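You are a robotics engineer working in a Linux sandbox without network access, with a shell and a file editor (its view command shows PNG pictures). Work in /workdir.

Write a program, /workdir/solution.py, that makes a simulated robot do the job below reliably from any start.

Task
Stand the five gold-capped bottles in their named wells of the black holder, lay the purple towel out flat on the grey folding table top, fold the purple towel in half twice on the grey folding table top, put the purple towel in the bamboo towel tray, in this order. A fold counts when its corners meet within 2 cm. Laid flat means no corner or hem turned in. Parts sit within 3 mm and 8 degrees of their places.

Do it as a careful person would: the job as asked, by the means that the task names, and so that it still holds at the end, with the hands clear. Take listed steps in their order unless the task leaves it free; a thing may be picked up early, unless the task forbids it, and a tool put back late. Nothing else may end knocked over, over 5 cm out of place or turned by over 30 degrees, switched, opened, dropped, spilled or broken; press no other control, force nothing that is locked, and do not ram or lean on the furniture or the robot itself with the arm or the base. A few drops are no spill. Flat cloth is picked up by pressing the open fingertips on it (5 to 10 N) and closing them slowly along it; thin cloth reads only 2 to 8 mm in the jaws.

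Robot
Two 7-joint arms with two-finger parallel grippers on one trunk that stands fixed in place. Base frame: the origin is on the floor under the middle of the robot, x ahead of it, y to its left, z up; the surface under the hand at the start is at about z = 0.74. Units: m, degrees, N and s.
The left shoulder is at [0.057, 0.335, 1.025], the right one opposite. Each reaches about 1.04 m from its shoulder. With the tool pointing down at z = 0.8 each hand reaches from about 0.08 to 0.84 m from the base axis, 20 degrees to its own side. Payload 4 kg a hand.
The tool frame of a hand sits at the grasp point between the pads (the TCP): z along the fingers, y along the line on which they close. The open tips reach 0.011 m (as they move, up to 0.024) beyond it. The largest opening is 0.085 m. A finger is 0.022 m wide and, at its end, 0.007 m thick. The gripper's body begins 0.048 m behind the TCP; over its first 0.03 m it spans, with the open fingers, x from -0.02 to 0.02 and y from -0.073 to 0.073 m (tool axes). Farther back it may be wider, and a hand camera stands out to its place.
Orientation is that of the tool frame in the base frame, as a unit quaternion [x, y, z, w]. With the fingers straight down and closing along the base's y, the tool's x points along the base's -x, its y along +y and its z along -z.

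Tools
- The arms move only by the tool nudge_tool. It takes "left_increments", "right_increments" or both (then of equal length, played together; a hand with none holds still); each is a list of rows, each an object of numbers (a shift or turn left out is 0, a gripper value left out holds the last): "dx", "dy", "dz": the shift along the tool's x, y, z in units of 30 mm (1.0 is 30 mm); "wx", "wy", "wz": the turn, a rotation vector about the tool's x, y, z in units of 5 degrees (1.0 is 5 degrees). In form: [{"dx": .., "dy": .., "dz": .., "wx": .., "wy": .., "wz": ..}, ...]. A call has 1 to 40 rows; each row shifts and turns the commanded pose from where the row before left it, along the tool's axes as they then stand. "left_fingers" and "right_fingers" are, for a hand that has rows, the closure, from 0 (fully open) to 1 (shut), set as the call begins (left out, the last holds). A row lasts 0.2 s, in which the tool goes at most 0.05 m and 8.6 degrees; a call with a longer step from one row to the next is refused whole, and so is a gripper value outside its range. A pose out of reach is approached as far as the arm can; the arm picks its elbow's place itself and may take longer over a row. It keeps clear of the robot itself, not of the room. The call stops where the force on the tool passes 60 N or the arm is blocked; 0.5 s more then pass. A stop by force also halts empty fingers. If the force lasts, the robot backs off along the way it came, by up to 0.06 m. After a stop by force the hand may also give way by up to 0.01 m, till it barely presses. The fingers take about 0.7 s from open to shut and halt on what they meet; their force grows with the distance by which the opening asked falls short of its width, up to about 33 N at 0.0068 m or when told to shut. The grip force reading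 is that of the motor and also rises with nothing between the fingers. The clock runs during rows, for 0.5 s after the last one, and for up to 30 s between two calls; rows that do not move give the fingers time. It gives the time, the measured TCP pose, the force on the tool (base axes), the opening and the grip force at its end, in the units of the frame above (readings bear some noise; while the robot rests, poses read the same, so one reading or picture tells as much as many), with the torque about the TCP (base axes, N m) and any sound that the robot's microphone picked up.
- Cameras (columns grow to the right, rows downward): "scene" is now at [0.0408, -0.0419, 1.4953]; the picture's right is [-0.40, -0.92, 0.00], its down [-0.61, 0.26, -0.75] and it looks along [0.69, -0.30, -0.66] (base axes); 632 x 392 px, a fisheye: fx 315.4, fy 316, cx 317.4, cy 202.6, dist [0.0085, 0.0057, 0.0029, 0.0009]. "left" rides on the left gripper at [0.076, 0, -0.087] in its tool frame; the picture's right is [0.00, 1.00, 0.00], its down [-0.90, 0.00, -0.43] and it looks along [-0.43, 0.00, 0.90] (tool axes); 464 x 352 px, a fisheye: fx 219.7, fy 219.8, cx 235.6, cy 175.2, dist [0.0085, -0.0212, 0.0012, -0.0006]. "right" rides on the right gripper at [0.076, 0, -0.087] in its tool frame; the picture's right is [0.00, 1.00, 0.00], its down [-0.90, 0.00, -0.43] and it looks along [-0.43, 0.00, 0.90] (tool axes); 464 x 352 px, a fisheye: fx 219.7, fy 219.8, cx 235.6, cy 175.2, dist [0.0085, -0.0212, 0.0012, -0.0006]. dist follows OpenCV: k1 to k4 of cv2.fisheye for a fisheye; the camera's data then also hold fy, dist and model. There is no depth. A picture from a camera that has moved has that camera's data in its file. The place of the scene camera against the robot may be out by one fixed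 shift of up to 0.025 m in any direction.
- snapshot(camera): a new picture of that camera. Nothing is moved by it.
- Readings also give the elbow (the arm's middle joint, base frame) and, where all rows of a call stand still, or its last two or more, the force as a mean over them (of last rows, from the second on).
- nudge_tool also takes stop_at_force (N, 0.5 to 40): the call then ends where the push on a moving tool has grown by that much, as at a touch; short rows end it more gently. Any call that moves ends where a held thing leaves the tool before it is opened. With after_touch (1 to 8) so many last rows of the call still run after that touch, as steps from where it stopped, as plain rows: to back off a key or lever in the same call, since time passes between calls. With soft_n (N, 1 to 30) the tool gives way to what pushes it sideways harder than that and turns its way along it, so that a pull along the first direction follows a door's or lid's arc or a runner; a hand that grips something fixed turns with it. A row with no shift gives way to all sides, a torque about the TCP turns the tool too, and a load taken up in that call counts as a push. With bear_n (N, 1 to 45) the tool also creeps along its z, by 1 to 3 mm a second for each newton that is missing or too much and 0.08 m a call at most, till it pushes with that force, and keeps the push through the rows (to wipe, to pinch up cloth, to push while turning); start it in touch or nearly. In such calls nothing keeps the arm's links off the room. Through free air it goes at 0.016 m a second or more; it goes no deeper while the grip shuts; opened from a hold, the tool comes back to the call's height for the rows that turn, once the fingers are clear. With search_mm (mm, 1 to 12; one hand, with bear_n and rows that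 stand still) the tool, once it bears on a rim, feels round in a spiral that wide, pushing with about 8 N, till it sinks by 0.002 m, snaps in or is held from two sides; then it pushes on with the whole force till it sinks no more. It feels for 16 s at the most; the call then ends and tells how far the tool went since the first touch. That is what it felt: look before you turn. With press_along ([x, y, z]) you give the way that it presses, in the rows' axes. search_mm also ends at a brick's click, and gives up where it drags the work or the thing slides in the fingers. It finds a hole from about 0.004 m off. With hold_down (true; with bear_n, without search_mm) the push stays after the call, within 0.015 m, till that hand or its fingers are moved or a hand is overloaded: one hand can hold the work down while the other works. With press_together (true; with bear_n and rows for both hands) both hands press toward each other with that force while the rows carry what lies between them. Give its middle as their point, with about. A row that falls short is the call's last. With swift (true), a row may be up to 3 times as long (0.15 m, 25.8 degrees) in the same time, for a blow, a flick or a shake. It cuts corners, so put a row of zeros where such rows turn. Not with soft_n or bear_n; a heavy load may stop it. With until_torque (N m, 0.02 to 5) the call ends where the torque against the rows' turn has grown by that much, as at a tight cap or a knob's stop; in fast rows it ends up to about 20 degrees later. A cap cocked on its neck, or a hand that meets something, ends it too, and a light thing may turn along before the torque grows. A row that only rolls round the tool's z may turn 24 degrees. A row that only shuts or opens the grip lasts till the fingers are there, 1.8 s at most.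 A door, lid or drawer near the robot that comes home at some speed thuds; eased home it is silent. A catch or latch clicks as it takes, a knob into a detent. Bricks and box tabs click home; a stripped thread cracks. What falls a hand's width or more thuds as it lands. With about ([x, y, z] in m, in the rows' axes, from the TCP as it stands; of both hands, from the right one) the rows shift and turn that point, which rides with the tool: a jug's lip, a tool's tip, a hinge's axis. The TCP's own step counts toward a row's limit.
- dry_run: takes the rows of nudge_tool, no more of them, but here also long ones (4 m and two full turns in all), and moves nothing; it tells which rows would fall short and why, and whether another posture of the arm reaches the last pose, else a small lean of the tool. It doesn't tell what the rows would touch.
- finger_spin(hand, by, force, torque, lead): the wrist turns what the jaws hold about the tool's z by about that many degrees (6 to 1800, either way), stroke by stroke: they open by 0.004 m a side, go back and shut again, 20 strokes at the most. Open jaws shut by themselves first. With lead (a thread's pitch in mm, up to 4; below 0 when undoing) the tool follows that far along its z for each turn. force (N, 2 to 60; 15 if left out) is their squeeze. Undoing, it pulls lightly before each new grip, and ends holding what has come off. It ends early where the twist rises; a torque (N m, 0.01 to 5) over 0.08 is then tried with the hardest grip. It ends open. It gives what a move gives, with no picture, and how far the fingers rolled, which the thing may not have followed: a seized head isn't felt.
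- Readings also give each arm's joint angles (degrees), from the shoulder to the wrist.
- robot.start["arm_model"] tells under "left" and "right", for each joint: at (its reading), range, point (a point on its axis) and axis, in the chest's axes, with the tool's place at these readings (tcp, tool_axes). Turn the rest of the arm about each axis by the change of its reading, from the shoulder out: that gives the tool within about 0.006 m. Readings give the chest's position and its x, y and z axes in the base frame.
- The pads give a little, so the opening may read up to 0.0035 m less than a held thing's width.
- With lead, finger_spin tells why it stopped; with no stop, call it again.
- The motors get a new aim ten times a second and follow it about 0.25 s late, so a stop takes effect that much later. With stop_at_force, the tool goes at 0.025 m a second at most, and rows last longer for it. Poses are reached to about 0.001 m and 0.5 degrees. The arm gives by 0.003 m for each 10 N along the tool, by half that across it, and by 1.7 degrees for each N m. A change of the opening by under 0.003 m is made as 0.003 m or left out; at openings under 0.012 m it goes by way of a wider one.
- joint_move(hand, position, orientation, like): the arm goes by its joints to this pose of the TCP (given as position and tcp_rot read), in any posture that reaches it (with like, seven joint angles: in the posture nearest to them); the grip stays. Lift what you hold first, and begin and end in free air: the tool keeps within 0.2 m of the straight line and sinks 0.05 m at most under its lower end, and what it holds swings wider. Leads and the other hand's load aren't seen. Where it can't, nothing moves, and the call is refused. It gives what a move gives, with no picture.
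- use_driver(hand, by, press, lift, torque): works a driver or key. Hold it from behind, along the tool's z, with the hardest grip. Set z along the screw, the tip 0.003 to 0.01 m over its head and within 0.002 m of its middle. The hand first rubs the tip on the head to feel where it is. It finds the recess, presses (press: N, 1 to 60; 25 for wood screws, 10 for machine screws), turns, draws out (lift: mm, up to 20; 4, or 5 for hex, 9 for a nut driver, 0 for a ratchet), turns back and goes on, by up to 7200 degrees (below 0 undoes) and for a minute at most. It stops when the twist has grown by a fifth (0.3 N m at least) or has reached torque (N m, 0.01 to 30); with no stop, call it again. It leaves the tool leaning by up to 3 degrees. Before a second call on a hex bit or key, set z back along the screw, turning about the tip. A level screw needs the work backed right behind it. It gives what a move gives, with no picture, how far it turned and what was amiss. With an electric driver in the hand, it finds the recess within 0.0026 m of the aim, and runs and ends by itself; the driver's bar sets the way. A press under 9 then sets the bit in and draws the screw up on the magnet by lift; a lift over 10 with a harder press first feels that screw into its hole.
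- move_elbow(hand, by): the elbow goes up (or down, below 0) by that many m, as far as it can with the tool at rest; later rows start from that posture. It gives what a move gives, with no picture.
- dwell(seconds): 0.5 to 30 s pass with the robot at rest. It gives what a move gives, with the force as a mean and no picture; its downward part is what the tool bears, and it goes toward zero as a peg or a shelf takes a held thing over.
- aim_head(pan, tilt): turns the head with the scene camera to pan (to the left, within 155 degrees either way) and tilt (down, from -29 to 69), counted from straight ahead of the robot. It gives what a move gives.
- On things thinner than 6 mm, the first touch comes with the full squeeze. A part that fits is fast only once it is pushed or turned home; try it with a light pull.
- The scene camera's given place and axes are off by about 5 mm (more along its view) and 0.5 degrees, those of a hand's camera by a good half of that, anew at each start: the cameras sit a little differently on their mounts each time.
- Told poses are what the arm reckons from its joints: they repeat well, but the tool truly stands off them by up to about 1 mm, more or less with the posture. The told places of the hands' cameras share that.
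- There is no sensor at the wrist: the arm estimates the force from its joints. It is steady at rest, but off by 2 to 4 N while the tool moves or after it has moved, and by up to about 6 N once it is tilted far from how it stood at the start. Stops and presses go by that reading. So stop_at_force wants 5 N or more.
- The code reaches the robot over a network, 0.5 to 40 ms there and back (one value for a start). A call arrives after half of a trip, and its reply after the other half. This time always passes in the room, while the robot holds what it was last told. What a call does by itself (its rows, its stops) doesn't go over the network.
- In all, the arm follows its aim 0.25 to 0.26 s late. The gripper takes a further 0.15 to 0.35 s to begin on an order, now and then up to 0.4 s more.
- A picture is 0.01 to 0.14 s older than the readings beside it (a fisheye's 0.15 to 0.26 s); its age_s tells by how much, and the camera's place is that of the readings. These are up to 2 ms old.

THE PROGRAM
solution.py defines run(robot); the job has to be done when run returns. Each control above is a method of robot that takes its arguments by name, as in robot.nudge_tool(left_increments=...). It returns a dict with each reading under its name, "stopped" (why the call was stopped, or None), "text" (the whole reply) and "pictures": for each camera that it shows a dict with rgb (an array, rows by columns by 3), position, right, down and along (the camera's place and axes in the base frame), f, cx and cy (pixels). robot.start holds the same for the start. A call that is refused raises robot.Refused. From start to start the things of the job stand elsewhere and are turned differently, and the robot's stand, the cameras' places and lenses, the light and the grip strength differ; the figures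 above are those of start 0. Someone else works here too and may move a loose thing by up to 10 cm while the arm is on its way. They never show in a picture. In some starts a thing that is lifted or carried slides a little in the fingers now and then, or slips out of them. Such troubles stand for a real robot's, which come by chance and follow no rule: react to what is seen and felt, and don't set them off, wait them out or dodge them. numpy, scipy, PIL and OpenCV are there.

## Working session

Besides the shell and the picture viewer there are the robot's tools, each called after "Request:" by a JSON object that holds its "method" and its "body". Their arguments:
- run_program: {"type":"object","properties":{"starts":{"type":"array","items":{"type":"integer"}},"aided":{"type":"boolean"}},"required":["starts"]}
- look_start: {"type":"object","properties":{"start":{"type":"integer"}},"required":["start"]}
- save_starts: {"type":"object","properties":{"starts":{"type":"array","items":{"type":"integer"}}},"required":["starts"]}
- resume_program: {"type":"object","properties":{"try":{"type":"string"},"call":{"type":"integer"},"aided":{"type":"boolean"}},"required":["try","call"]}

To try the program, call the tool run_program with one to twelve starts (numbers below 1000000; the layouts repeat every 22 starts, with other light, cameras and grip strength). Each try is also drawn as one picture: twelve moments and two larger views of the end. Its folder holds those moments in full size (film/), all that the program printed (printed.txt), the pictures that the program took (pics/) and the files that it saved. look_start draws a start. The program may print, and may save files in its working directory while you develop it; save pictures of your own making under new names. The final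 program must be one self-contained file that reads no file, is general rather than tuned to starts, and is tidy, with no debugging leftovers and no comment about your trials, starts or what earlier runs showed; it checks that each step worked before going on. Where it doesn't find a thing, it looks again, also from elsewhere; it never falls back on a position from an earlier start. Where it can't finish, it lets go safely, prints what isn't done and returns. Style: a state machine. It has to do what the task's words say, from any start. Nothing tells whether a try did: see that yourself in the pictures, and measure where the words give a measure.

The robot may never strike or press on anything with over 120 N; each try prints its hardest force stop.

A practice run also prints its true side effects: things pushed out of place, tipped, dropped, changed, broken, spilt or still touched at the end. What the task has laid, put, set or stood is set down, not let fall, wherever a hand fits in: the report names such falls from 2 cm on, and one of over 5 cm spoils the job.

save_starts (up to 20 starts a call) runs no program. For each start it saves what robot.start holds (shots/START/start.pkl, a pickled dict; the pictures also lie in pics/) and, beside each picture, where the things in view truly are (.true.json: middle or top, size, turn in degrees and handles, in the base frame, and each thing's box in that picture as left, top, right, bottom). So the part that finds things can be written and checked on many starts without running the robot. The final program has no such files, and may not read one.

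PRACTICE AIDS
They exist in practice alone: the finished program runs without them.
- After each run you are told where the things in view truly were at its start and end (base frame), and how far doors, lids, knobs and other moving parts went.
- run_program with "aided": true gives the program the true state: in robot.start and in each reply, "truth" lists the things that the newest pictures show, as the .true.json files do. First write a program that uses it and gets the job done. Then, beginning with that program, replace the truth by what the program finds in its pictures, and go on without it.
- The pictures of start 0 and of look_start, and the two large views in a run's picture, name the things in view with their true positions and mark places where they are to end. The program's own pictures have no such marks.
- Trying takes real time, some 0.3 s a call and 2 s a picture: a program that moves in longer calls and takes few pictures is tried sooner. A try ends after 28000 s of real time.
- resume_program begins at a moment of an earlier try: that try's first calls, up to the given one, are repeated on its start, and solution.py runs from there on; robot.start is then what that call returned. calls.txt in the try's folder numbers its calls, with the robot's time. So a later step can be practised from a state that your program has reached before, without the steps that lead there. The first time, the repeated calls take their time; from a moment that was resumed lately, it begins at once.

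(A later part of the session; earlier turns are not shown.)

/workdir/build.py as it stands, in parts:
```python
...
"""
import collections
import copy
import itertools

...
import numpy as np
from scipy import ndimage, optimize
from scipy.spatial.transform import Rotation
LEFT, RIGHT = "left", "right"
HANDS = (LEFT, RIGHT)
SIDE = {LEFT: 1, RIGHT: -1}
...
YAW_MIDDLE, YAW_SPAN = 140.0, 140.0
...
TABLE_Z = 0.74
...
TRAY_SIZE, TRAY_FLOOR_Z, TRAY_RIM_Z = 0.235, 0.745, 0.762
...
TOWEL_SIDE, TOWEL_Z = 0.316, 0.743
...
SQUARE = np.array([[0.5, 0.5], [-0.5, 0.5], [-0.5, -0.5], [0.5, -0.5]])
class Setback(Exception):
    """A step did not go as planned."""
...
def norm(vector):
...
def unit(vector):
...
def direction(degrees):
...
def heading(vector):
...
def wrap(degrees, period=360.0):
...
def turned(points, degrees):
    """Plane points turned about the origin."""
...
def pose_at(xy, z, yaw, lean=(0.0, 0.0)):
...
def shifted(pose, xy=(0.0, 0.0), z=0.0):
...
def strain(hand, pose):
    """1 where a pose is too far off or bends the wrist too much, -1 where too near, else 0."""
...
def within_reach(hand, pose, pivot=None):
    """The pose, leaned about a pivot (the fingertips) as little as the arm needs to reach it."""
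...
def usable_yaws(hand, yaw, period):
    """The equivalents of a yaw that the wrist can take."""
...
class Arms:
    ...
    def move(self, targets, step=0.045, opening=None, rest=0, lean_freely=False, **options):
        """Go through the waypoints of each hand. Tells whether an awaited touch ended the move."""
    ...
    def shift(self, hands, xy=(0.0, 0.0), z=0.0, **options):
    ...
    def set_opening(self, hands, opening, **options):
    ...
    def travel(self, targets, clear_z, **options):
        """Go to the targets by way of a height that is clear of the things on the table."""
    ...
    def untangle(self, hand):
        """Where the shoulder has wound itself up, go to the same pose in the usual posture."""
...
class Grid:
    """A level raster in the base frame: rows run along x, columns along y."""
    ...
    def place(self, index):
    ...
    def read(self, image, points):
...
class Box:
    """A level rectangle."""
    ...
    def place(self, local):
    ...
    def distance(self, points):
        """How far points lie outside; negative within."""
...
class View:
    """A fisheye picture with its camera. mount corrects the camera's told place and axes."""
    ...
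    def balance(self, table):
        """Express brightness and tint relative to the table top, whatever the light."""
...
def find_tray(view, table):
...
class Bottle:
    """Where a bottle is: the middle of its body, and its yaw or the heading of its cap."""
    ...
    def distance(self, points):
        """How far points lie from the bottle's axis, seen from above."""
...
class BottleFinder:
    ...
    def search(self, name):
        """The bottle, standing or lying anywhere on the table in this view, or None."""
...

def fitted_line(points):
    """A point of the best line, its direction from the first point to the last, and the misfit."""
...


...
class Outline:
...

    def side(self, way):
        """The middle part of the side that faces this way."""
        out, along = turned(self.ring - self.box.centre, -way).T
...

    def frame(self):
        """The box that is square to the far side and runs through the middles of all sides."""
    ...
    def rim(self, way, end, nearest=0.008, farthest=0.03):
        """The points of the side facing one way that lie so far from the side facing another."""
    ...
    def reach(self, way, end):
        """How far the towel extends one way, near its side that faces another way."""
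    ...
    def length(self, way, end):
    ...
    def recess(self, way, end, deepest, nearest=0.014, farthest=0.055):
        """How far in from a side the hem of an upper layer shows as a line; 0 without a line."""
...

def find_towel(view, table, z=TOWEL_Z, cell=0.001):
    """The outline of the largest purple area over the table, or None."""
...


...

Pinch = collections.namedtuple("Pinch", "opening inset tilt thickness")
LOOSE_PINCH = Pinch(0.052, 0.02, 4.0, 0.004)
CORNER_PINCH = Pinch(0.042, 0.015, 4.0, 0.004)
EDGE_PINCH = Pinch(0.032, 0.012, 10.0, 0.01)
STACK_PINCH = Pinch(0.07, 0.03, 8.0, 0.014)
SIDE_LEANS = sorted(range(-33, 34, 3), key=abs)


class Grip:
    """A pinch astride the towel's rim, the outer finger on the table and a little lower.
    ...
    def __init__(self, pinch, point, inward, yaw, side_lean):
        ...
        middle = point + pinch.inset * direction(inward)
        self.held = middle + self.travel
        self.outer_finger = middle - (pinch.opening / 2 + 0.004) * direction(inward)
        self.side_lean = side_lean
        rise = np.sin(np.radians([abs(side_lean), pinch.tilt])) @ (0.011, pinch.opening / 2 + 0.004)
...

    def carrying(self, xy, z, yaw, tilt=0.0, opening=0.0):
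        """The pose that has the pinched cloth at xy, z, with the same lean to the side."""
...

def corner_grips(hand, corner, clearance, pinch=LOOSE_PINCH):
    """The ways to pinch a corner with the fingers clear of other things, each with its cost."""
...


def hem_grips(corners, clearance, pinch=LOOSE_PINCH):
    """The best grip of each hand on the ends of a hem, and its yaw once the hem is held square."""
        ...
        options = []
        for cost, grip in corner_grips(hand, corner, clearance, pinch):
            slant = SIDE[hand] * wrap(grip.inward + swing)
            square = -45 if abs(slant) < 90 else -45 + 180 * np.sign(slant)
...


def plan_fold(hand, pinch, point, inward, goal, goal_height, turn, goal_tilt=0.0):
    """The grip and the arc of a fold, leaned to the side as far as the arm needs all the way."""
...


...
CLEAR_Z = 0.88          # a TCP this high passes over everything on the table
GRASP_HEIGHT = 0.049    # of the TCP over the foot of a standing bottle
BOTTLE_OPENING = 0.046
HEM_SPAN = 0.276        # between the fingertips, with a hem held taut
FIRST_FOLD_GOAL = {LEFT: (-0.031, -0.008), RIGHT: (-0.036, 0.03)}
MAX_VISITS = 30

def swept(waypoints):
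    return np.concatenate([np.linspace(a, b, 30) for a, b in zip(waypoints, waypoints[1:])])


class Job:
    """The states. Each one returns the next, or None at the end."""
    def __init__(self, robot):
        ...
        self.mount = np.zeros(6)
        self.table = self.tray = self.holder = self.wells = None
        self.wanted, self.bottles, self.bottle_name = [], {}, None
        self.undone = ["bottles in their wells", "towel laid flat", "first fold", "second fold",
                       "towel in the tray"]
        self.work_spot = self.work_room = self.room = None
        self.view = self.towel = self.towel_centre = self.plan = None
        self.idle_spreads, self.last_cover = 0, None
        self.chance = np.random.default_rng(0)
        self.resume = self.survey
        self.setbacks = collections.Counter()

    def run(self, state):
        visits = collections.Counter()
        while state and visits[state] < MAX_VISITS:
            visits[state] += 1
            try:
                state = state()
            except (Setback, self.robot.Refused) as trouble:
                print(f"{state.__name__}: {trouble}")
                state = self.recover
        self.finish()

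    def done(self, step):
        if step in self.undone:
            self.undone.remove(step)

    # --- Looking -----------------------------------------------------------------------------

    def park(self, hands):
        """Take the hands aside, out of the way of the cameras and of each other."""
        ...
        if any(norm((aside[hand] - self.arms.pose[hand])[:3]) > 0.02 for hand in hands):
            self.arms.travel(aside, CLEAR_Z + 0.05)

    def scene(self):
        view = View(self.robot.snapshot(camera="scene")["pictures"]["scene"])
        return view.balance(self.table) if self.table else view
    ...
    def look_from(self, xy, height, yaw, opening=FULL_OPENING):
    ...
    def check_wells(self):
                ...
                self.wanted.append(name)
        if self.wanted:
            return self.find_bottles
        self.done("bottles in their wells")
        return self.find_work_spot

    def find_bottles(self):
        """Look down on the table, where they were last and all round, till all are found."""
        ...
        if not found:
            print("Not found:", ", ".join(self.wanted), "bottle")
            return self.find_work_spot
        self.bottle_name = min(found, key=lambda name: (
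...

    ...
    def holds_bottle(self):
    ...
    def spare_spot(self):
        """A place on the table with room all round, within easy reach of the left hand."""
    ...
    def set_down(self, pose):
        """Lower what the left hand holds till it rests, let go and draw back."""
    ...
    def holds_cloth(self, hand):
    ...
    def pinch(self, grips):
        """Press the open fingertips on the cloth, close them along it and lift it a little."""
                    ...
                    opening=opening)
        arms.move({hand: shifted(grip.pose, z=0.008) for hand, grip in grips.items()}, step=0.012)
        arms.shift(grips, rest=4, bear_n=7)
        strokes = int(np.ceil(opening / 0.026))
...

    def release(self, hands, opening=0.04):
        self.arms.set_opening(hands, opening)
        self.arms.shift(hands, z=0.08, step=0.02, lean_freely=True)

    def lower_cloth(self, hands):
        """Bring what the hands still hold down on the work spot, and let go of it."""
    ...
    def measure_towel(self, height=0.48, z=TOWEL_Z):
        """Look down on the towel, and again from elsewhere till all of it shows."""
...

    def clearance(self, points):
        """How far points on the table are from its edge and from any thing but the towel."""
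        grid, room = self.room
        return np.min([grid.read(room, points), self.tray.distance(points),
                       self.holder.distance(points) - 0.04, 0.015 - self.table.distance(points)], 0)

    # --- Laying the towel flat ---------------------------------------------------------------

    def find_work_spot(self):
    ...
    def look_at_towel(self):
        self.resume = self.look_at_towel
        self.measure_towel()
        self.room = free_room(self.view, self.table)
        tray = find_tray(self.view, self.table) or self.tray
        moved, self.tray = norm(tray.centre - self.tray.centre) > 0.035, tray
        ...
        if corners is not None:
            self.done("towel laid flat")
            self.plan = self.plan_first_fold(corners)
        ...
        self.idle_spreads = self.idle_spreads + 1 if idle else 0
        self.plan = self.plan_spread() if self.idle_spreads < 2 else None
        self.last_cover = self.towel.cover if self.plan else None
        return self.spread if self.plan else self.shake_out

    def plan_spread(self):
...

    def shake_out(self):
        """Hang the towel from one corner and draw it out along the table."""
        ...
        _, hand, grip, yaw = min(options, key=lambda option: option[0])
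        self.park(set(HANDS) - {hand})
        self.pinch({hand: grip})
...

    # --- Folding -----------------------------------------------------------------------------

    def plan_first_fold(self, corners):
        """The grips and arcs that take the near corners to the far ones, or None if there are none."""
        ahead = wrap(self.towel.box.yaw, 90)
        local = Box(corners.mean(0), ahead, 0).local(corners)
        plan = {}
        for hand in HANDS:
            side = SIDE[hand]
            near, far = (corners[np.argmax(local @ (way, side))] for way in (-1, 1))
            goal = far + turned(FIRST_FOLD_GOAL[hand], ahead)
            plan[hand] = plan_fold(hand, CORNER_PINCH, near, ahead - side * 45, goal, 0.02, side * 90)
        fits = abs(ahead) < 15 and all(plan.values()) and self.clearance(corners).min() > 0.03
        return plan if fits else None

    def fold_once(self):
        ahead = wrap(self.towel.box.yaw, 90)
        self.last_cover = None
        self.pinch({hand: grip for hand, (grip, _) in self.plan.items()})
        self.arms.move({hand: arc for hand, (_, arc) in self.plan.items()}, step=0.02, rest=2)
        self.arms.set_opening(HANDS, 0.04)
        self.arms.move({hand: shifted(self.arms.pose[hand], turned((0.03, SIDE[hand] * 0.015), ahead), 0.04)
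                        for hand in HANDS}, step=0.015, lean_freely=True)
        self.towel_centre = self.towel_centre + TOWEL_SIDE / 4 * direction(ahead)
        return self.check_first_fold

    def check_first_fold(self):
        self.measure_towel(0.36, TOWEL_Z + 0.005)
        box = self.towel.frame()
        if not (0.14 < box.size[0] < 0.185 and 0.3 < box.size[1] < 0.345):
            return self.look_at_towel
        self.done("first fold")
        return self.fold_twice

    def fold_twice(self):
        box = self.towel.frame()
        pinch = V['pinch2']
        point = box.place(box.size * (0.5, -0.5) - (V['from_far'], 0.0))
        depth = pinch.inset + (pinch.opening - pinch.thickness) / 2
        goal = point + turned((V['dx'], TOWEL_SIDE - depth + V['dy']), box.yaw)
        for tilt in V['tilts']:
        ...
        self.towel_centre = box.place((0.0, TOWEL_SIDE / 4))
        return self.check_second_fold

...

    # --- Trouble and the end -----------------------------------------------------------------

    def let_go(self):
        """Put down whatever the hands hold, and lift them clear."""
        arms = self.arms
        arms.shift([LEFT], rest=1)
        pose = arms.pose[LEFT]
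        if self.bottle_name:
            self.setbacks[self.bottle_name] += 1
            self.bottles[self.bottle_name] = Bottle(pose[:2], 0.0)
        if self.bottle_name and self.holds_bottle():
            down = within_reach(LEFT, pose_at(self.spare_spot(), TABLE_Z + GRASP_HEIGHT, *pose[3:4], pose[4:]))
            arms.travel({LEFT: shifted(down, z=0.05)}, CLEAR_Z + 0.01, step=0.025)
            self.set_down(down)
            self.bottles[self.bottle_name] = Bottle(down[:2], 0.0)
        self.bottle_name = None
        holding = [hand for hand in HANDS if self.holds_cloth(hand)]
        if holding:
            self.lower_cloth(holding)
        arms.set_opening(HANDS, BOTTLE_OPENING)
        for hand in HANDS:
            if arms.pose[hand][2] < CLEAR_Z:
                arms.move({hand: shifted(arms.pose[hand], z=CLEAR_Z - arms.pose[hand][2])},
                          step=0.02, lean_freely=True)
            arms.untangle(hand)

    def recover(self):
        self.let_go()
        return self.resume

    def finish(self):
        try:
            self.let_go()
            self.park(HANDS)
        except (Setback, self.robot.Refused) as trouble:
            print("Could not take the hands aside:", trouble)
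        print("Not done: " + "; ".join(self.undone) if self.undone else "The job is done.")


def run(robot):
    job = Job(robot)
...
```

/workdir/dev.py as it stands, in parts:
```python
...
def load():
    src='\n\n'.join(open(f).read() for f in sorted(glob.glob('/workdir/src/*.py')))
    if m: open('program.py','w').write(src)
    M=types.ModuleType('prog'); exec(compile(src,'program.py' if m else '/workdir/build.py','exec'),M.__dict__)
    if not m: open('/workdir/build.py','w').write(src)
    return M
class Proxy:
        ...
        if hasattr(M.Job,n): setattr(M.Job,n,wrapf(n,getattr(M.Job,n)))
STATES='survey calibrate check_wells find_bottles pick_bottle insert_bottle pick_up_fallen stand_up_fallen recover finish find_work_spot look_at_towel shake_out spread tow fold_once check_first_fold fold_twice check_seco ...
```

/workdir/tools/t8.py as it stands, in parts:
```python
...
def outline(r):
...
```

```bash
cd /workdir; tail -12 runs/029_start285/log.txt | cut -c1-220; echo; python tools/lg.py 029_start272 'unfold' | cut -c1-150 | head -24; python tools/lg.py 029_start285 'stow' | cut -c1-150 | head -24;  python tools/lg.py 029_start285 'fold_twice' | cut -c1-150 | head -16
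```

```text
[178 t=454 real=1511] > unfold 
   variant un n40
[178 t=454 real=1511] > shake_out 
      [179] l [-70,628,255] y140 l[-4,2] w85.3 F[2,1,-1] [[27,304,27],[36,293,15],[32,295,11],[35,305,9]]
      [180] r [4,312,49] y-117 l[0,0] w39.6 F[0,0,0] [[27,304,27],[36,293,15],[32,295,11],[35,305,9]]
      [181] r [4,312,14] y-117 l[0,0] w40.7 F[-4,-2,16] [[26,304,13],[36,293,15],[32,295,8],[35,304,6]]
      [182] r [5,312,16] y-117 l[0,0] w40.0 F[0,-1,6] [[27,304,15],[37,292,16],[32,295,9],[35,304,7]]
      [183] r [-1,316,15] y-118 l[0,0] w40.7 F[1,-3,4] [[19,308,14],[29,297,15],[24,299,8],[28,308,6]]
      [184] r [-3,317,17] y-118 l[0,0] w20.4 F[-1,-1,7] [[10,313,14],[20,301,17],[15,305,9],[21,314,7]]
      [185] r [-8,320,17] y-118 l[1,0] w20.0 F[3,-2,8] [[4,316,14],[14,304,17],[10,308,9],[15,316,7]]
      [186] r [-11,321,18] y-117 l[0,0] w6.9 F[0,-1,7] [[-7,322,15],[6,308,21],[7,309,15],[13,315,9]]
      [187] r [-12,319,26] y-117 l[0,0] w6.4 F[0,-1,0] [[-8,321,23],[5,304,19],[18,299,13],[23,307,12]]

== 029_start272
[140 t=343 real=1084] > unfold
 variant un n40
[223 t=552 real=1736] > unfold
== 029_start285
[159 t=412 real=1375] > stow
 variant tr high
 [160] l [-73,627,257] y140 l[-3,2] w85.3 F[0,0,0] [[145,-138,22],[159,-148,10],[156,-145,6],[159,-135,5]]
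 [161] r [76,-14,47] y-178 l[0,-8] w70.0 F[0,0,-1] [[145,-138,22],[159,-148,10],[156,-145,6],[159,-135,5]]
 [162] r [77,-15,6] y-179 l[0,-8] w70.0 F[0,-1,0] [[145,-138,22],[159,-148,10],[156,-145,6],[159,-135,5]]
 [163] r [78,-16,-1] y-179 l[0,-8] w70.8 F[-2,-1,6] [[145,-138,22],[159,-148,10],[156,-145,6],[159,-135,5]]
 [164] r [78,-25,-2] y-179 l[0,-8] w71.3 F[0,0,4] [[145,-138,22],[159,-148,10],[156,-145,6],[159,-135,5]]
 [165] r [79,-26,4] y-179 l[1,-8] w45.6 F[-2,-1,10] [[145,-135,22],[159,-146,10],[155,-143,6],[159,-133,5]]
 [166] r [79,-34,4] y-179 l[1,-8] w46.3 F[1,1,6] [[145,-136,22],[159,-146,10],[155,-143,6],[159,-133,5]]
 [167] r [79,-35,9] y-179 l[0,-8] w23.9 F[-1,0,10] [[145,-136,22],[159,-146,10],[155,-143,6],[159,-133,5]]
 [168] r [80,-42,9] y-179 l[0,-8] w23.7 F[-1,2,7] [[148,-140,22],[161,-150,10],[158,-147,6],[162,-136,5]]
 [169] r [80,-44,10] y-179 l[0,-8] w14.8 F[0,1,7] [[148,-140,22],[161,-150,10],[158,-147,6],[162,-136,5]]
 [170] r [78,-44,17] y-179 l[0,-8] w14.0 F[2,-2,0] [[148,-139,22],[161,-150,10],[158,-146,6],[162,-136,5]]
 [171] r [-49,219,85] y-180 l[0,-8] w13.6 F[1,-1,-2] [[28,171,21],[39,165,8],[36,169,5],[38,181,5]]
 [173] r [-48,401,26] y-180 l[0,-8] w13.6 F[0,-1,0] [[26,304,27],[36,293,15],[32,295,11],[35,305,9]]
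 [174] r [-48,401,25] y-180 l[0,-8] w70.0 F[1,-1,-1] [[26,304,27],[36,293,15],[32,295,11],[35,305,9]]
 [175] r [-48,402,85] y-180 l[0,-8] w69.6 F[-1,-1,-1] [[27,304,27],[36,293,15],[32,295,11],[35,305,9]]
== 029_start285
[144 t=373 real=1266] > fold_twice
 variant f2 drag2
 [145] l [-70,627,256] y140 l[-4,2] w85.3 F[1,-1,-1] [[141,180,7],[148,164,19],[153,-143,10],[156,-132,7]]
 [146] r [79,157,51] y-178 l[0,-8] w44.8 F[0,0,0] [[141,180,7],[148,164,19],[153,-143,10],[156,-132,7]]
 [147] r [78,157,9] y-178 l[0,-8] w44.8 F[1,-1,-1] [[141,180,7],[148,164,19],[153,-143,10],[156,-132,7]]
 [148] r [79,157,3] y-179 l[0,-8] w45.2 F[0,0,6] [[141,180,7],[148,163,19],[153,-143,10],[156,-132,7]]
 [149] r [80,148,3] y-179 l[0,-8] w45.2 F[-1,2,6] [[142,174,6],[148,157,19],[153,-143,10],[156,-132,7]]
 [150] r [80,146,5] y-179 l[0,-8] w22.8 F[0,-1,7] [[138,180,4],[150,162,20],[153,-143,10],[156,-132,7]]
 [151] r [80,140,4] y-179 l[0,-8] w22.4 F[0,2,7] [[135,178,3],[148,159,21],[153,-143,10],[156,-132,7]]
 [152] r [80,137,5] y-179 l[1,-8] w8.0 F[0,0,7] [[130,173,12],[148,156,25],[153,-143,10],[156,-132,7]]
 [153] r [78,137,13] y-179 l[0,-8] w7.1 F[0,-1,-1] [[128,173,16],[150,156,27],[153,-143,10],[156,-132,7]]
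 [154] r [83,-99,34] y-179 l[0,0] w7.1 F[0,-1,0] [[136,-69,41],[154,-134,47],[156,-145,10],[159,-134,7]]
 [155] r [83,-99,34] y-179 l[0,0] w30.0 F[1,-1,0] [[145,-101,51],[153,-143,36],[155,-145,10],[159,-134,7]]
 [156] r [84,-159,46] y-179 l[0,0] w30.0 F[-1,-1,0] [[145,-138,22],[159,-148,10],[156,-145,6],[159,-135,5]]
```

```bash
cd /workdir; python tools/lg.py 029 | sed -e 's/<PRINT recover: a pose was out of reach> recover@[0-9]*//g' -e 's/check_first_fold/c1/g; s/check_second_fold/c2/g; s/find_work_spot/fws/g' | cut -c1-700
```

```text
== 029_start243
 fws@13 <PRINT look_at_towel: a pose was out of reach> recover@16 c0.282 spread@23 c0.99 spread@41 c1.002 fold_once@58 c1@70 c0.509 fold_twice@73 c2@85 c0.268 stow@88 check_tray@104 c0.245 unfold@107 shake_out@107 c0.652 spread@124 c1.004 spread@142 c0.999 fold_once@159 c1@171 c0.499 fold_twice@174 c2@186 c0.275 stow@189 check_tray@205 c0.252 unfold@208 finish@208 <PRINT Not done: bottles in their wells; first fold; second fold; towel in the tray> t=501 real=1589
== 029_start264
 fws@13 c0.308 spread@18 <[36] DRY {'left hand would fall short': 'row 3 (row 3: the arm would meet the other arm; s> c0.877 spread@37 c0.994 fold_once@54 c1@66 c0.516 fold_twice@69 c2@81 c0.27 stow@84 check_tray@100 c0.258 unfold@103 shake_out@103 c0.69 spread@120 c1.004 fold_once@137 c1@149 c0.511 fold_twice@152 c2@164 c0.284 stow@167 check_tray@183 c0.267 unfold@186 shake_out@186 <PRINT unfold: the fingers caught no cloth> recover@193 c0.275 shake_out@199 <PRINT shake_out: no corner of the towel is within reach> recover@199 c0.275 finish@201 <PRINT Not done: bottles in their wells; first fold; second fold; towel in the tray> t=485 real=1479
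== 029_start266
 fws@13 c0.305 spread@18 c0.994 fold_once@35 c1@47 c0.507 fold_twice@50 c2@62 c0.279 stow@65 check_tray@81 c0.259 unfold@84 shake_out@84 <PRINT unfold: the fingers caught no cloth> recover@91 c0.269 shake_out@97 <PRINT shake_out: no corner of the towel is within reach> recover@97 c0.267 shake_out@101 <PRINT shake_out: no corner of the towel is within reach> recover@101 c0.267 shake_out@105 <PRINT shake_out: no corner of the towel is within reach> recover@105 c0.267 shake_out@109 <PRINT shake_out: no corner of the towel is within reach> recover@109 c0.267 shake_out@113 <PRINT shake_out: no corner of the towel is within reach> recover@113 c0.267 shake_out@117 <PRINT shake_out: no corner of the
== 029_start267
 fws@13 c0.336 spread@18 c1.008 spread@36 c1.012 fold_once@53 c1@65 c0.516 fold_twice@68 c2@80 c0.27 stow@83 check_tray@99 c0.26 unfold@102 shake_out@102 c0.764 spread@119 c0.792 spread@137 c1.007 fold_once@154 c1@166 c0.531 unfold@169 spread@169 <PRINT spread: the fingers caught no cloth> recover@177 c0.536 spread@187 c0.536 finish@201 <PRINT Not done: bottles in their wells; first fold; second fold; towel in the tray> t=488 real=1580
== 029_start268
 fws@13 c0.296 spread@18 c0.897 spread@36 c1.004 fold_once@53 c1@65 c0.504 fold_twice@68 c2@80 c0.278 stow@83 check_tray@99 c0.266 unfold@102 shake_out@102 c0.405 spread@119 c1.004 spread@137 c1.003 fold_once@154 c1@166 c0.508 fold_twice@169 c2@181 c0.275 stow@184 check_tray@200 c0.248 unfold@203 finish@203 <PRINT Not done: bottles in their wells; first fold; second fold; towel in the tray> t=512 real=1705
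== 029_start270
 fws@13 c0.288 spread@18 <[36] DRY {'left hand would fall short': 'row 3 (row 3: the arm would meet the other arm; s> c0.654 spread@37 c0.906 spread@55 c1.005 spread@73 c1.013 fold_once@90 c1@102 c0.504 fold_twice@105 c2@117 c0.265 stow@120 check_tray@136 c0.249 unfold@139 shake_out@139 c0.654 spread@156 c0.676 spread@176 c1.01 fold_once@193 c1@205 c0.51 fold_twice@208 c2@220 c0.282 stow@223 check_tray@239 c0.267 unfold@242 finish@242 <PRINT Not done: bottles in their wells; first fold; second fold; towel in the tray> t=590 real=1915
== 029_start272
 fws@13 c0.313 shake_out@17 c0.319 spread@36 c0.566 spread@56 c0.975 spread@74 c1.01 fold_once@91 c1@103 c0.5 fold_twice@106 c2@118 c0.269 stow@121 check_tray@137 c0.25 unfold@140 shake_out@140 c0.483 spread@157 c1.008 fold_once@174 c1@186 c0.511 fold_twice@189 c2@201 c0.27 stow@204 check_tray@220 c0.256 unfold@223 finish@223 <PRINT Not done: bottles in their wells; first fold; second fold; towel in the tray> t=552 real=1736
== 029_start275
 fws@13 c0.277 spread@18 c0.994 fold_once@35 c1@47 c0.505 fold_twice@50 c2@62 c0.265 stow@65 check_tray@80 c0.252 unfold@82 shake_out@82 <PRINT unfold: the fingers caught no cloth> recover@89 c0.257 shake_out@95 <PRINT shake_out: no corner of the towel is within reach> recover@95 c0.257 shake_out@99 <PRINT shake_out: no corner of the towel is within reach> recover@99 c0.257 shake_out@103 <PRINT shake_out: no corner of the towel is within reach> recover@103 c0.257 shake_out@107 <PRINT shake_out: no corner of the towel is within reach> recover@107 c0.257 shake_out@111 <PRINT shake_out: no corner of the towel is within reach> recover@111 c0.256 shake_out@115 <PRINT shake_out: no corner of the t
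== 029_start277
 fws@13 c0.315 spread@18 c1.003 fold_once@35 c1@47 c0.462 unfold@50 spread@50 <PRINT spread: the fingers caught no cloth> recover@58 c0.468 spread@68 c0.532 spread@86 c1.007 fold_once@103 c1@115 c0.51 fold_twice@118 c2@130 c0.281 stow@133 check_tray@149 c0.262 unfold@152 shake_out@152 c0.41 spread@171 c0.498 spread@189 c0.498 finish@203 <PRINT Not done: bottles in their wells; first fold; second fold; towel in the tray> t=504 real=1642
== 029_start280
 fws@13 c0.275 spread@18 c0.845 spread@36 c1.01 fold_once@53 c1@65 c0.51 fold_twice@68 c2@80 c0.262 stow@83 check_tray@99 c0.25 unfold@102 shake_out@102 c0.675 spread@119 c0.997 fold_once@136 c1@148 c0.512 fold_twice@151 c2@163 c0.28 stow@166 check_tray@182 c0.271 unfold@185 shake_out@185 c0.271 finish@198 <PRINT Not done: bottles in their wells; first fold; second fold; towel in the tray> t=510 real=1613
== 029_start283
 fws@13 c0.301 spread@18 <PRINT spread: the fingers caught no cloth> recover@26                                                            <PRINT recover: a pose was out of reach> finish@206 <PRINT Could not take the hands aside: a pose was out of reach> <PRINT Not done: bottles in their wells; towel laid flat; first fold; second fold; towel in> t=196 real=614
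== 029_start285
 fws@13 c0.293 spread@18 <[36] DRY {'left hand would fall short': 'row 3 (row 3: the arm would meet the other arm; s> c0.686 spread@37 <[55] DRY {'right hand would fall short': 'row 3 (row 3: the arm would meet the other arm; > c0.684 spread@56 <[74] DRY {'right hand would fall short': 'row 3 (row 3: the arm would meet the other arm; > c0.738 spread@75 c0.949 spread@93 c1.004 spread@112 c1.0 fold_once@129 c1@141 c0.494 fold_twice@144 c2@156 c0.274 stow@159 check_tray@175 c0.251 unfold@178 shake_out@178 t=454 real=1511
```

```bash
cd /workdir/tools; cat > t9.py <<'E'
from off import *
import glob,re
rows={}
for fn in sorted(glob.glob('/workdir/runs/029*/p*_left.pkl')):
    st=re.search(r'/p\d+_(\w+)_left',fn).group(1)
    if st=='calibrate': continue
    d=pickle.load(open(fn,'rb')); t=true_table(d); o=find_towel(View(d['pic'],d.get('mount',np.zeros(6))).balance(t),t,.743,.002)
    if o and o.cover<.7: rows.setdefault(st,[]).append((round(o.cover*.316**2/o.box.size.prod(),2),round(o.cover,2)))
for k in rows: print(k,' '.join(f'{a}/{b}' for a,b in sorted(rows[k])))
E
python t9.py; cat off.py
```

```text
look_at_towel 0.6/0.56 0.6/0.57 0.63/0.31 0.64/0.4 0.65/0.27 0.65/0.3 0.65/0.31 0.66/0.28 0.66/0.3 0.66/0.48 0.66/0.65 0.67/0.29 0.68/0.28 0.68/0.32 0.68/0.32 0.69/0.3 0.69/0.67 0.69/0.67 0.69/0.68 0.7/0.27 0.7/0.33 0.71/0.29 0.71/0.41 0.71/0.41 0.71/0.65 0.71/0.68 0.71/0.68 0.73/0.65 0.73/0.68 0.82/0.46 0.85/0.49 0.91/0.53 0.92/0.26 0.92/0.26 0.92/0.26 0.92/0.26 0.92/0.26 0.92/0.26 0.92/0.26 0.92/0.53 0.93/0.25 0.93/0.25 0.93/0.25 0.93/0.25 0.93/0.25 0.93/0.25 0.93/0.25 0.93/0.25 0.93/0.25 0.93/0.25 0.93/0.25 0.93/0.25 0.93/0.25 0.93/0.25 0.93/0.25 0.93/0.25 0.93/0.25 0.93/0.25 0.93/0.25 0.93/0.25 0.93/0.25 0.93/0.25 0.93/0.25 0.93/0.25 0.93/0.25 0.93/0.26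 0.93/0.26 0.93/0.26 0.93/0.26 0.93/0.26 0.93/0.26 0.93/0.26 0.93/0.26 0.93/0.26 0.93/0.26 0.93/0.26 0.93/0.26 0.93/0.26 0.93/0.26 0.93/0.26 0.93/0.26 0.93/0.26 0.93/0.26 0.93/0.26 0.93/0.26 0.93/0.26 0.93/0.26 0.93/0.26 0.93/0.26 0.93/0.26 0.93/0.26 0.93/0.26 0.93/0.26 0.93/0.26 0.93/0.26 0.93/0.26 0.93/0.26 0.93/0.26 0.93/0.27 0.93/0.27 0.93/0.27 0.93/0.27 0.93/0.27 0.94/0.25 0.94/0.25 0.94/0.25 0.94/0.25 0.94/0.25 0.94/0.25 0.94/0.25 0.94/0.25 0.94/0.25 0.94/0.25 0.94/0.25 0.94/0.25 0.94/0.25 0.94/0.25 0.94/0.25 0.94/0.25 0.94/0.25 0.94/0.25 0.94/0.25 0.94/0.25 0.94/0.25 0.94/0.25 0.94/0.25 0.94/0.25 0.94/0.25 0.94/0.25 0.94/0.25 0.94/0.26 0.94/0.26 0.94/0.26 0.94/0.26 0.94/0.26 0.94/0.26 0.94/0.26 0.94/0.27 0.95/0.26 0.95/0.27
check_first_fold 0.81/0.47 0.86/0.54 0.9/0.52 0.93/0.53 0.95/0.51 0.95/0.51 0.95/0.52 0.95/0.52 0.95/0.52 0.95/0.52 0.96/0.52 0.96/0.52 0.96/0.52 0.96/0.52 0.96/0.52 0.96/0.52 0.96/0.53 0.97/0.51 0.97/0.52
check_second_fold 0.89/0.31 0.9/0.3 0.9/0.3 0.91/0.28 0.91/0.3 0.92/0.29 0.92/0.29 0.92/0.29 0.92/0.3 0.92/0.3 0.93/0.28 0.93/0.29 0.93/0.3 0.93/0.3 0.94/0.3 0.95/0.29 0.96/0.28
check_tray 0.92/0.28 0.92/0.28 0.92/0.28 0.92/0.29 0.93/0.28 0.93/0.28 0.93/0.28 0.93/0.29 0.93/0.29 0.93/0.3 0.93/0.3 0.93/0.3 0.94/0.28 0.94/0.3 0.95/0.28 0.95/0.29 0.96/0.29
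import sys; sys.path.insert(0,'/workdir')
from dev import *
M=load(); globals().update({k:v for k,v in M.__dict__.items() if not k.startswith('__')})
def tr(d,w): return next((t for t in d['truth'] if t['name'].startswith(w)),None)
def ld(pat): return pickle.load(open(sorted(glob.glob(pat))[0],'rb'))
_mounts={}
def mount_of(run):
    if run not in _mounts:
        f=run+'/mount.npy'
        if not os.path.exists(f):
            ds=[pickle.load(open(f_,'rb')) for f_ in sorted(glob.glob(run+'/p*calibrate*'))[:5]]
            table=true_table(ds[0]); vs=[View(d['pic']).balance(table) for d in ds]
            np.save(f,fit_holder(vs,find_holder(vs[0],table),np.zeros(6),True)[1])
        _mounts[run]=np.load(f)
    return _mounts[run]
def true_table(d): return Box(np.array(tr(d,'grey')['top'][:2]),0,TABLE_SIZE)
def true_holder(d): k=tr(d,'black'); return Box(k['centre'],wrap(k.get('yaw',0),180),HOLDER_SIZE)
def view_of(f):
    f=sorted(glob.glob(f))[0]; d=pickle.load(open(f,'rb'))
    m=d['mount'] if 'mount' in d else mount_of(os.path.dirname(f))
    return d,View(d['pic'],m*('left' in f)).balance(true_table(d))
```

```bash
cd /workdir; cp -r src v/src_before_integration 2>/dev/null; python - <<'E'
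import re
def sub(fn,old,new,count=1):
    s=open(fn).read(); assert s.count(old)>=1,(fn,old[:60]); open(fn,'w').write(s.replace(old,new,count))
def cut(fn,start,end,new):
    s=open(fn).read(); i=s.index(start); j=s.index(end,i) if end else len(s); open(fn,'w').write(s[:i]+new+s[j:])

# ---- d_towel
sub('src/d_towel.py','''    def side(self, way):
''','''    def is_folded(self):
        return self.cover < 0.6 and self.cover * TOWEL_SIDE ** 2 > 0.84 * self.box.size.prod()

    def depth_of(self, point):
        """How far a point lies within the outline."""
        return cv2.pointPolygonTest(np.float32(self.ring), tuple(map(float, point)), True)

    def top_spots(self):
        """Where to take the uppermost layer: best at the far right corner, where folds lie open."""
        box = self.frame()
        spots = [Spot(box.place(box.size * corner), box.yaw + heading(-corner), doubt)
                 for corner, doubt in zip(SQUARE, (3.0, 5.0, 5.0, 0.0))]
        middle = max(Grid(box.centre, 0.3, 0.015).points.reshape(-1, 2), key=self.depth_of)
        return spots + [Spot(middle - 0.04 * direction(way), way, 7.0) for way in (0, 90)]

    def side(self, way):
''')
sub('src/d_towel.py','''def fitted_line(points):''','''Spot = collections.namedtuple("Spot", "point inward doubt")


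def fitted_line(points):''')
sub('src/d_towel.py','''def find_towel(view''','''def first_fold_faults(half, flat):
    """By how much each measure of the once folded towel exceeds its limit."""
    ahead = half.frame().yaw
    left = ahead + 90
    faults = [abs(half.length(left, ahead) - 0.327) - 0.011,
              half.recess(left, ahead, 0.04) - 0.015,
              half.recess(ahead, left, 0.08, 0.11, 0.2) - 0.018]
    for end in (left, left - 180):
        faults += [abs(half.length(ahead, end) - 0.157) - 0.009,
                   half.recess(ahead, end, 0.028) - 0.014]
        if flat:
            faults.append(abs(half.reach(ahead, end) - flat.reach(ahead, end) - 0.002) - 0.01)
    return faults


def second_fold_faults(stack, half, widest):
    """The same for the twice folded towel, whose corners lie at its far right."""
    ahead = stack.frame().yaw
    right = ahead - 90
    faults = [abs(stack.length(ahead, right) - 0.159) - 0.0095,
              0.15 - stack.length(right, ahead), stack.length(right, ahead) - widest,
              stack.recess(ahead, right, 0.07) - 0.013, stack.recess(right, ahead, 0.07) - 0.017]
    if half:
        faults.append(stack.reach(right, ahead) - half.reach(right, ahead) - 0.012)
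    return faults


def find_towel(view''')

# ---- e_plans
cut('src/e_plans.py','Pinch = collections','SIDE_LEANS','''Pinch = collections.namedtuple("Pinch", "opening inset tilt thickness")
LOOSE_PINCH = Pinch(0.052, 0.02, 4.0, 0.004)
CORNER_PINCH = Pinch(0.042, 0.015, 4.0, 0.004)
EDGE_PINCH = Pinch(0.045, 0.019, 8.0, 0.008)
STACK_PINCH = Pinch(0.07, 0.03, 8.0, 0.014)
TOP_PINCH = Pinch(0.04, 0.042, 0.0, 0.004)      # both fingers on the cloth: takes one layer
''')
sub('src/e_plans.py','def corner_grips(hand, corner, clearance, pinch=LOOSE_PINCH):','def corner_grips(hand, corner, clearance, pinch):')
sub('src/e_plans.py','def hem_grips(corners, clearance, pinch=LOOSE_PINCH):','def hem_grips(corners, clearance):')
sub('src/e_plans.py','in corner_grips(hand, corner, clearance, pinch):\n            slant','in corner_grips(hand, corner, clearance, LOOSE_PINCH):\n            slant')
sub('src/e_plans.py','''        self.held = middle + self.travel
''','''        self.held = middle + self.travel
        self.depth = norm(self.held - point)
''')
cut('src/e_plans.py','def plan_fold(',None,'''def plan_fold(hand, pinch, point, inward, landing, height, turn=0.0, drag=0.0):
    """The grip and the arc that take a point of the rim to its landing, or None out of reach.

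    The hand leans to the side as far as the arm needs all the way. The last stretch, drag, is
    nearly level, which draws the fold tight.
    """
    phases = np.linspace(0, np.pi, 9)[1:]
    yaws = [yaw for yaw in usable_yaws(hand, inward + 90, 180)
            if abs(yaw + turn - SIDE[hand] * YAW_MIDDLE) <= YAW_SPAN]
    for lean, yaw in itertools.product(SIDE_LEANS, sorted(yaws, key=abs, reverse=True)):
        grip, arc = Grip(pinch, point, inward, yaw, lean), []
        goal = landing - grip.depth * direction(inward + turn)
        way = goal - grip.held - drag * unit(goal - grip.held)
        for phase, part in zip(phases, (1 - np.cos(phases)) / 2):
            z = TABLE_Z + 0.01 + (height + drag / 3 - 0.01) * part + 0.11 * np.sin(phase)
            arc.append(grip.carrying(grip.held + way * part, z, yaw + turn * part,
                                     pinch.tilt * (1 - part)))
        arc.append(grip.carrying(goal, TABLE_Z + height, yaw + turn))
        if grip.fits(hand) and not any(strain(hand, pose) for pose in arc):
            return grip, arc
    return None


def plan_drag(hand, stack, tray):
    """The grip on the folded towel's left edge and the path that draws it over the tray's rim."""
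    point, inward = stack.place((0.0, stack.size[1] / 2)), stack.yaw - 90
    swing = wrap(tray.yaw - stack.yaw, 90)
    leaving, entering = direction(inward + 180), direction(inward + 180 + swing)
    entry = tray.centre - (TRAY_SIZE / 2 + 0.03) * entering
    parts = np.linspace(0, 1, 11)[1:]
    yaws = sorted(usable_yaws(hand, inward + 90, 180), key=lambda yaw: abs(abs(yaw) - YAW_MIDDLE))
    for lean, yaw in itertools.product(SIDE_LEANS, yaws):
        grip = Grip(STACK_PINCH, point, inward, yaw, lean)
        curve = interpolate.CubicHermiteSpline([0, 1], [grip.held, entry],
                                               norm(entry - grip.held) * np.array([leaving, entering]))
        turns = (swing * parts + wrap(heading(curve(parts, 1)) - heading(leaving))) / 2
        heights = np.interp(parts, [0.0, 0.3], [0.025, 0.085])
        end = tray.centre + (stack.size[1] / 2 - grip.depth + 0.008) * entering
        stations = [*zip(curve(parts), TABLE_Z + heights, turns),
                    (end - 0.09 * entering, TABLE_Z + heights[-1], swing),
                    (end, TRAY_FLOOR_Z + 0.02, swing)]
        path = [grip.carrying(xy, z, yaw + turn, STACK_PINCH.tilt) for xy, z, turn in stations]
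        twist = abs(yaw + turns - SIDE[hand] * YAW_MIDDLE).max()
        if twist <= YAW_SPAN + 15 and grip.fits(hand) and not strain(hand, path[-1]):
            return grip, path
    return None
''')
sub('src/a_base.py','from scipy import ndimage, optimize','from scipy import interpolate, ndimage, optimize')
sub('src/a_base.py','import collections\n','import collections\nimport contextlib\n')

# ---- m_job
cut('src/m_job.py','FIRST_FOLD_GOAL','def swept','''MAX_VISITS = 40         # of any one state

# Where the carried rim is aimed, ahead and to the left of the rim that it is to meet. The inner
# layer gains on the outer one in the second fold, so the first fold leaves it a little short.
FIRST_FOLD_AIM = {LEFT: (-0.016, -0.002), RIGHT: (-0.005, -0.018)}
SECOND_FOLD_AIM = (-0.006, -0.001)

STEPS = BOTTLES, FLAT, FIRST_FOLD, SECOND_FOLD, IN_TRAY = (
    "bottles in their wells", "towel laid flat", "first fold", "second fold", "towel in the tray")


''')
cut('src/m_job.py','        self.undone = [','    # --- Looking','''        self.work_spot = self.work_room = self.room = None
        self.view = self.towel = self.towel_before = self.towel_centre = self.plan = None
        self.idle_spreads, self.last_cover, self.restarts = 0, None, 0
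        self.chance = np.random.default_rng(0)
        self.done = set()
        self.resume, self.after_bottles = self.survey, self.find_work_spot
        self.setbacks = collections.Counter()

    def run(self, state):
        visits = collections.Counter()
        while state and visits[state] < MAX_VISITS:
            visits[state] += 1
            try:
                state = state()
            except (Setback, self.robot.Refused, ValueError) as trouble:
                print(f"{state.__name__}: {trouble}")
                state = self.recover
        self.finish()

''')
sub('src/m_job.py','''            self.arms.travel(aside, CLEAR_Z + 0.05)
''','''            self.arms.travel(aside, CLEAR_Z + 0.05)
            for hand in hands:
                self.arms.untangle(hand)
''')
sub('src/m_job.py','''        if self.wanted:
            return self.find_bottles
        self.done("bottles in their wells")
        return self.find_work_spot
''','''        if self.wanted:
            self.done.discard(BOTTLES)
            return self.find_bottles
        self.done.add(BOTTLES)
        return self.after_bottles
''')
sub('src/m_job.py','''"bottle")
            return self.find_work_spot''','''"bottle")
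            return self.after_bottles''')
sub('src/m_job.py','self.table = self.tray = self.holder = self.wells = None','self.overview = self.table = self.tray = self.holder = self.wells = None')

# ---- n_towel
f='src/n_towel.py'
sub(f,'''        arms.move({hand: shifted(grip.pose, z=0.008) for hand, grip in grips.items()}, step=0.012)
''','''        arms.move({hand: shifted(grip.pose, z=0.022 if grip.pinch is TOP_PINCH else 0.008)
                   for hand, grip in grips.items()}, step=0.012)
''')
cut(f,'''    def clearance(self''','''    # --- Laying''','''    def clearance(self, points):
        """How far points on the table are from its edge and from any thing but the towel."""
        grid, room = self.room
        to_tray = self.tray.distance(points)
        return np.min([np.where(to_tray < 0, -to_tray - 0.006, grid.read(room, points)), abs(to_tray),
                       self.holder.distance(points) - 0.04, 0.015 - self.table.distance(points)], 0)

''')
sub(f,'''        self.resume = self.look_at_towel
        self.measure_towel()
''','''        self.resume = self.look_at_towel
        self.done &= {BOTTLES}
        self.measure_towel()
''')
sub(f,'self.done("towel laid flat")','self.done.add(FLAT)')
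sub(f,'''        self.plan = self.plan_spread() if self.idle_spreads < 2 else None
''','''        self.plan = None if self.idle_spreads > 1 or self.towel.is_folded() else self.plan_spread()
''')
cut(f,'''    def shake_out(self''','''        self.park(set(HANDS) - {hand})''','''    def shake_options(self, spots, pinch, start):
        """The ways to take one of these spots and hang the towel over start, each with its cost."""
        for hand, spot in itertools.product(HANDS, spots):
            hanging = within_reach(hand, pose_at(start, TABLE_Z + 0.48, 0.0))
            for cost, grip in corner_grips(hand, spot, self.clearance, pinch):
                trailing = wrap(grip.yaw - 90 - grip.inward - SIDE[hand] * YAW_MIDDLE)
                cost += spot.doubt + (norm(hanging[4:]) / 30) ** 2 + (abs(trailing) > 90)
                yaw = SIDE[hand] * YAW_MIDDLE + np.clip(trailing, -90, 90)
                if self.towel.depth_of(grip.held) > 0.005:
                    yield cost + self.chance.random(), hand, grip, yaw

    def shake_out(self):
        """Hang the towel from one corner and draw it out along the table."""
        end = self.work_spot + (0.0, min(0.17, self.work_room - 0.1))
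        start = end - (0.0, 0.44)
        corners = [] if self.towel.is_folded() else self.towel.corners
        options = (list(self.shake_options(corners, LOOSE_PINCH, start))
                   or list(self.shake_options(self.towel.top_spots(), TOP_PINCH, start)))
        if not options:
            raise Setback("the towel is out of reach")
        _, hand, grip, yaw = min(options, key=lambda option: option[0])
''')
cut(f,'''    # --- Folding''',None,'''    # --- Folding -----------------------------------------------------------------------------

    def judge(self, step, faults, next_state):
        """Go on if the step worked, else lay the towel flat again; less strictly after many tries."""
        if max(faults) <= 0:
            self.done.add(step)
        elif max(faults) > 0.001 * (self.restarts - 3):
            print(f"{step}: off by {max(faults) * 1000:.0f} mm more than allowed, starting over")
            self.restarts += 1
            return self.look_at_towel
        return next_state

    def plan_first_fold(self, corners):
        """The grips and arcs that take the near corners to the far ones, or None if there are none."""
        ahead = wrap(self.towel.box.yaw, 90)
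        local = Box(corners.mean(0), ahead, 0).local(corners)
        plan = {}
        for hand, side in SIDE.items():
            near, far = (corners[np.argmax(local @ (way, side))] for way in (-1, 1))
            plan[hand] = plan_fold(hand, CORNER_PINCH, near, ahead - side * 45,
                                   far + turned(FIRST_FOLD_AIM[hand], ahead), 0.02, turn=side * 90)
        fits = abs(ahead) < 15 and all(plan.values()) and self.clearance(corners).min() > 0.03
        return plan if fits else None

    def fold_once(self):
        """Take the near corners to the far ones, and comb them out with the opened fingers."""
        arms, ahead = self.arms, wrap(self.towel.box.yaw, 90)
        self.last_cover = None
        self.pinch({hand: grip for hand, (grip, _) in self.plan.items()})
        arms.move({hand: arc for hand, (_, arc) in self.plan.items()}, step=0.02, rest=2)
        arms.set_opening(HANDS, 0.022)
        arms.move({hand: [shifted(arms.pose[hand], turned((0.04, side * 0.025), ahead)),
                          shifted(arms.pose[hand], turned((0.05, side * 0.03), ahead), 0.04)]
                   for hand, side in SIDE.items()}, step=0.012, lean_freely=True)
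        self.towel_before = self.towel
        self.towel_centre = self.towel_centre + TOWEL_SIDE / 4 * direction(ahead)
        return self.check_first_fold

    def check_first_fold(self):
        self.resume = self.check_first_fold
        self.measure_towel(0.33, TOWEL_Z + 0.005)
        return self.judge(FIRST_FOLD, first_fold_faults(self.towel, self.towel_before), self.fold_twice)

    def fold_twice(self):
        """Take the left edge to the right one, and comb it out."""
        half = self.towel.frame()
        point = half.place(half.size / 2 - (0.07, 0.0))
        landing = point + turned(np.add(SECOND_FOLD_AIM, (0.0, -TOWEL_SIDE)), half.yaw)
        for hand in (RIGHT, LEFT):
            plan = plan_fold(hand, EDGE_PINCH, point, half.yaw - 90, landing, 0.035, drag=0.035)
            if plan:
                break
        else:
            return self.find_work_spot
        grip, arc = plan
        self.park(set(HANDS) - {hand})
        self.pinch({hand: grip})
        self.arms.move({hand: arc}, step=0.02, rest=2)
        self.arms.set_opening([hand], 0.03)
        self.arms.shift([hand], 0.06 * direction(grip.inward), 0.012, step=0.008, lean_freely=True)
        self.towel_before, self.towel_centre = self.towel, half.place((0.0, -TOWEL_SIDE / 4))
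        return self.check_second_fold

    def check_second_fold(self):
        self.resume = self.check_second_fold
        self.measure_towel(0.25, TOWEL_Z + 0.01)
        return self.judge(SECOND_FOLD, second_fold_faults(self.towel, self.towel_before, 0.177), self.stow)

    # --- Into the tray -----------------------------------------------------------------------

    def locate_tray(self):
        """Look down on the tray, and again from elsewhere till it lies below the camera."""
        spot = self.tray.centre
        for height in (0.35, 0.45, 0.5):
            tray = find_tray(self.look_from(spot, height, 180), self.table)
            if tray and norm(tray.centre - spot) < 0.05:
                self.tray = tray
                return
            spot = tray.centre if tray else spot
        raise Setback("the tray is not where it was seen")

    def stow(self):
        """Take the folded towel by its folded edge and draw it over the rim into the tray."""
        self.locate_tray()
        plans = {hand: plan_drag(hand, self.towel.frame(), self.tray) for hand in HANDS}
        hand = min(filter(plans.get, HANDS), key=lambda hand: abs(plans[hand][0].side_lean), default=None)
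        if hand is None:
            return self.find_work_spot
        grip, path = plans[hand]
        self.park(set(HANDS) - {hand})
        self.pinch({hand: grip})
        self.arms.move({hand: path}, step=0.015, lean_freely=True, rest=2)
        self.release([hand], STACK_PINCH.opening, step=0.01)
        self.towel_centre = self.tray.centre
        return self.check_tray

    def check_tray(self):
        self.resume = self.check_tray
        self.measure_towel(0.25, TRAY_FLOOR_Z + 0.013)
        self.tray = find_tray(self.view, self.table) or self.tray
        faults = second_fold_faults(self.towel, None, 0.168)
        faults.append(self.tray.distance(self.towel.ring).max() + 0.002)
        return self.judge(IN_TRAY, faults, self.look_back)

    def look_back(self):
        """See at the end that the bottles still stand in their wells."""
        self.after_bottles = None
        return self.check_wells
''')
sub(f,'''    def release(self, hands, opening=0.04):
        self.arms.set_opening(hands, opening)
        self.arms.shift(hands, z=0.08, step=0.02, lean_freely=True)''','''    def release(self, hands, opening=0.04, step=0.02):
        self.arms.set_opening(hands, opening)
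        self.arms.shift(hands, z=0.08, step=step, lean_freely=True)''')

open('src/z_end.py','w').write('''    # --- Trouble and the end -----------------------------------------------------------------

    def put_down(self):
        """Put down whatever the hands hold."""
        arms = self.arms
        arms.shift([LEFT], rest=1)
        name, pose = self.bottle_name, arms.pose[LEFT]
        if name:
            self.setbacks[name] += 1
            self.bottles[name] = Bottle(pose[:2], 0.0)
        if name and self.holds_bottle():
            down = pose_at(self.spare_spot(), TABLE_Z + GRASP_HEIGHT, pose[3], pose[4:])
            down = within_reach(LEFT, down)
            arms.travel({LEFT: shifted(down, z=0.05)}, CLEAR_Z + 0.01, step=0.025)
            self.set_down(down)
            self.bottles[name] = Bottle(down[:2], 0.0)
        holding = [hand for hand in HANDS if self.holds_cloth(hand)]
        if holding:
            self.lower_cloth(holding)

    def lift(self, hands):
        poses = {hand: self.arms.pose[hand] for hand in hands}
        self.arms.move({hand: shifted(pose, z=max(0.0, CLEAR_Z - pose[2])) for hand, pose in poses.items()},
                       step=0.02, lean_freely=True)
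        for hand in hands:
            self.arms.untangle(hand)

    def let_go(self):
        """Empty the hands and take them aside, one by one where they are in each other's way."""
        with contextlib.suppress(Setback, self.robot.Refused):
            self.put_down()
        self.bottle_name = self.towel_before = None
        self.arms.set_opening(HANDS, BOTTLE_OPENING)
        for withdraw in (self.lift, self.park):
            try:
                withdraw(HANDS)
            except (Setback, self.robot.Refused):
                for hand in (RIGHT, LEFT, RIGHT):
                    with contextlib.suppress(Setback, self.robot.Refused):
                        withdraw([hand])

    def recover(self):
        self.let_go()
        return self.resume

    def finish(self):
        with contextlib.suppress(Setback, self.robot.Refused):
            self.let_go()
        undone = [step for step in STEPS if step not in self.done]
        print("Not done: " + "; ".join(undone) if undone else "The job is done.")


def run(robot):
    job = Job(robot)
    job.run(job.survey)
''')
sub('dev.py',"""    src='\\n\\n'.join(open(f).read() for f in sorted(glob.glob('/workdir/src/*.py')))
""","""    src=''
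    for f in sorted(glob.glob('/workdir/src/*.py')):
        t=open(f).read(); src+=('' if not src else '\\n' if t.startswith(' ') else '\\n\\n')+t
""")
sub('dev.py','stow check_tray','stow check_tray look_back')
E
python -c "import dev; dev.load()"; python -m pyflakes build.py 2>&1 | head; awk 'length>100' build.py | wc -l; wc -l build.py
```

```text
python3.13: No module named pyflakes
35
1643 build.py
```

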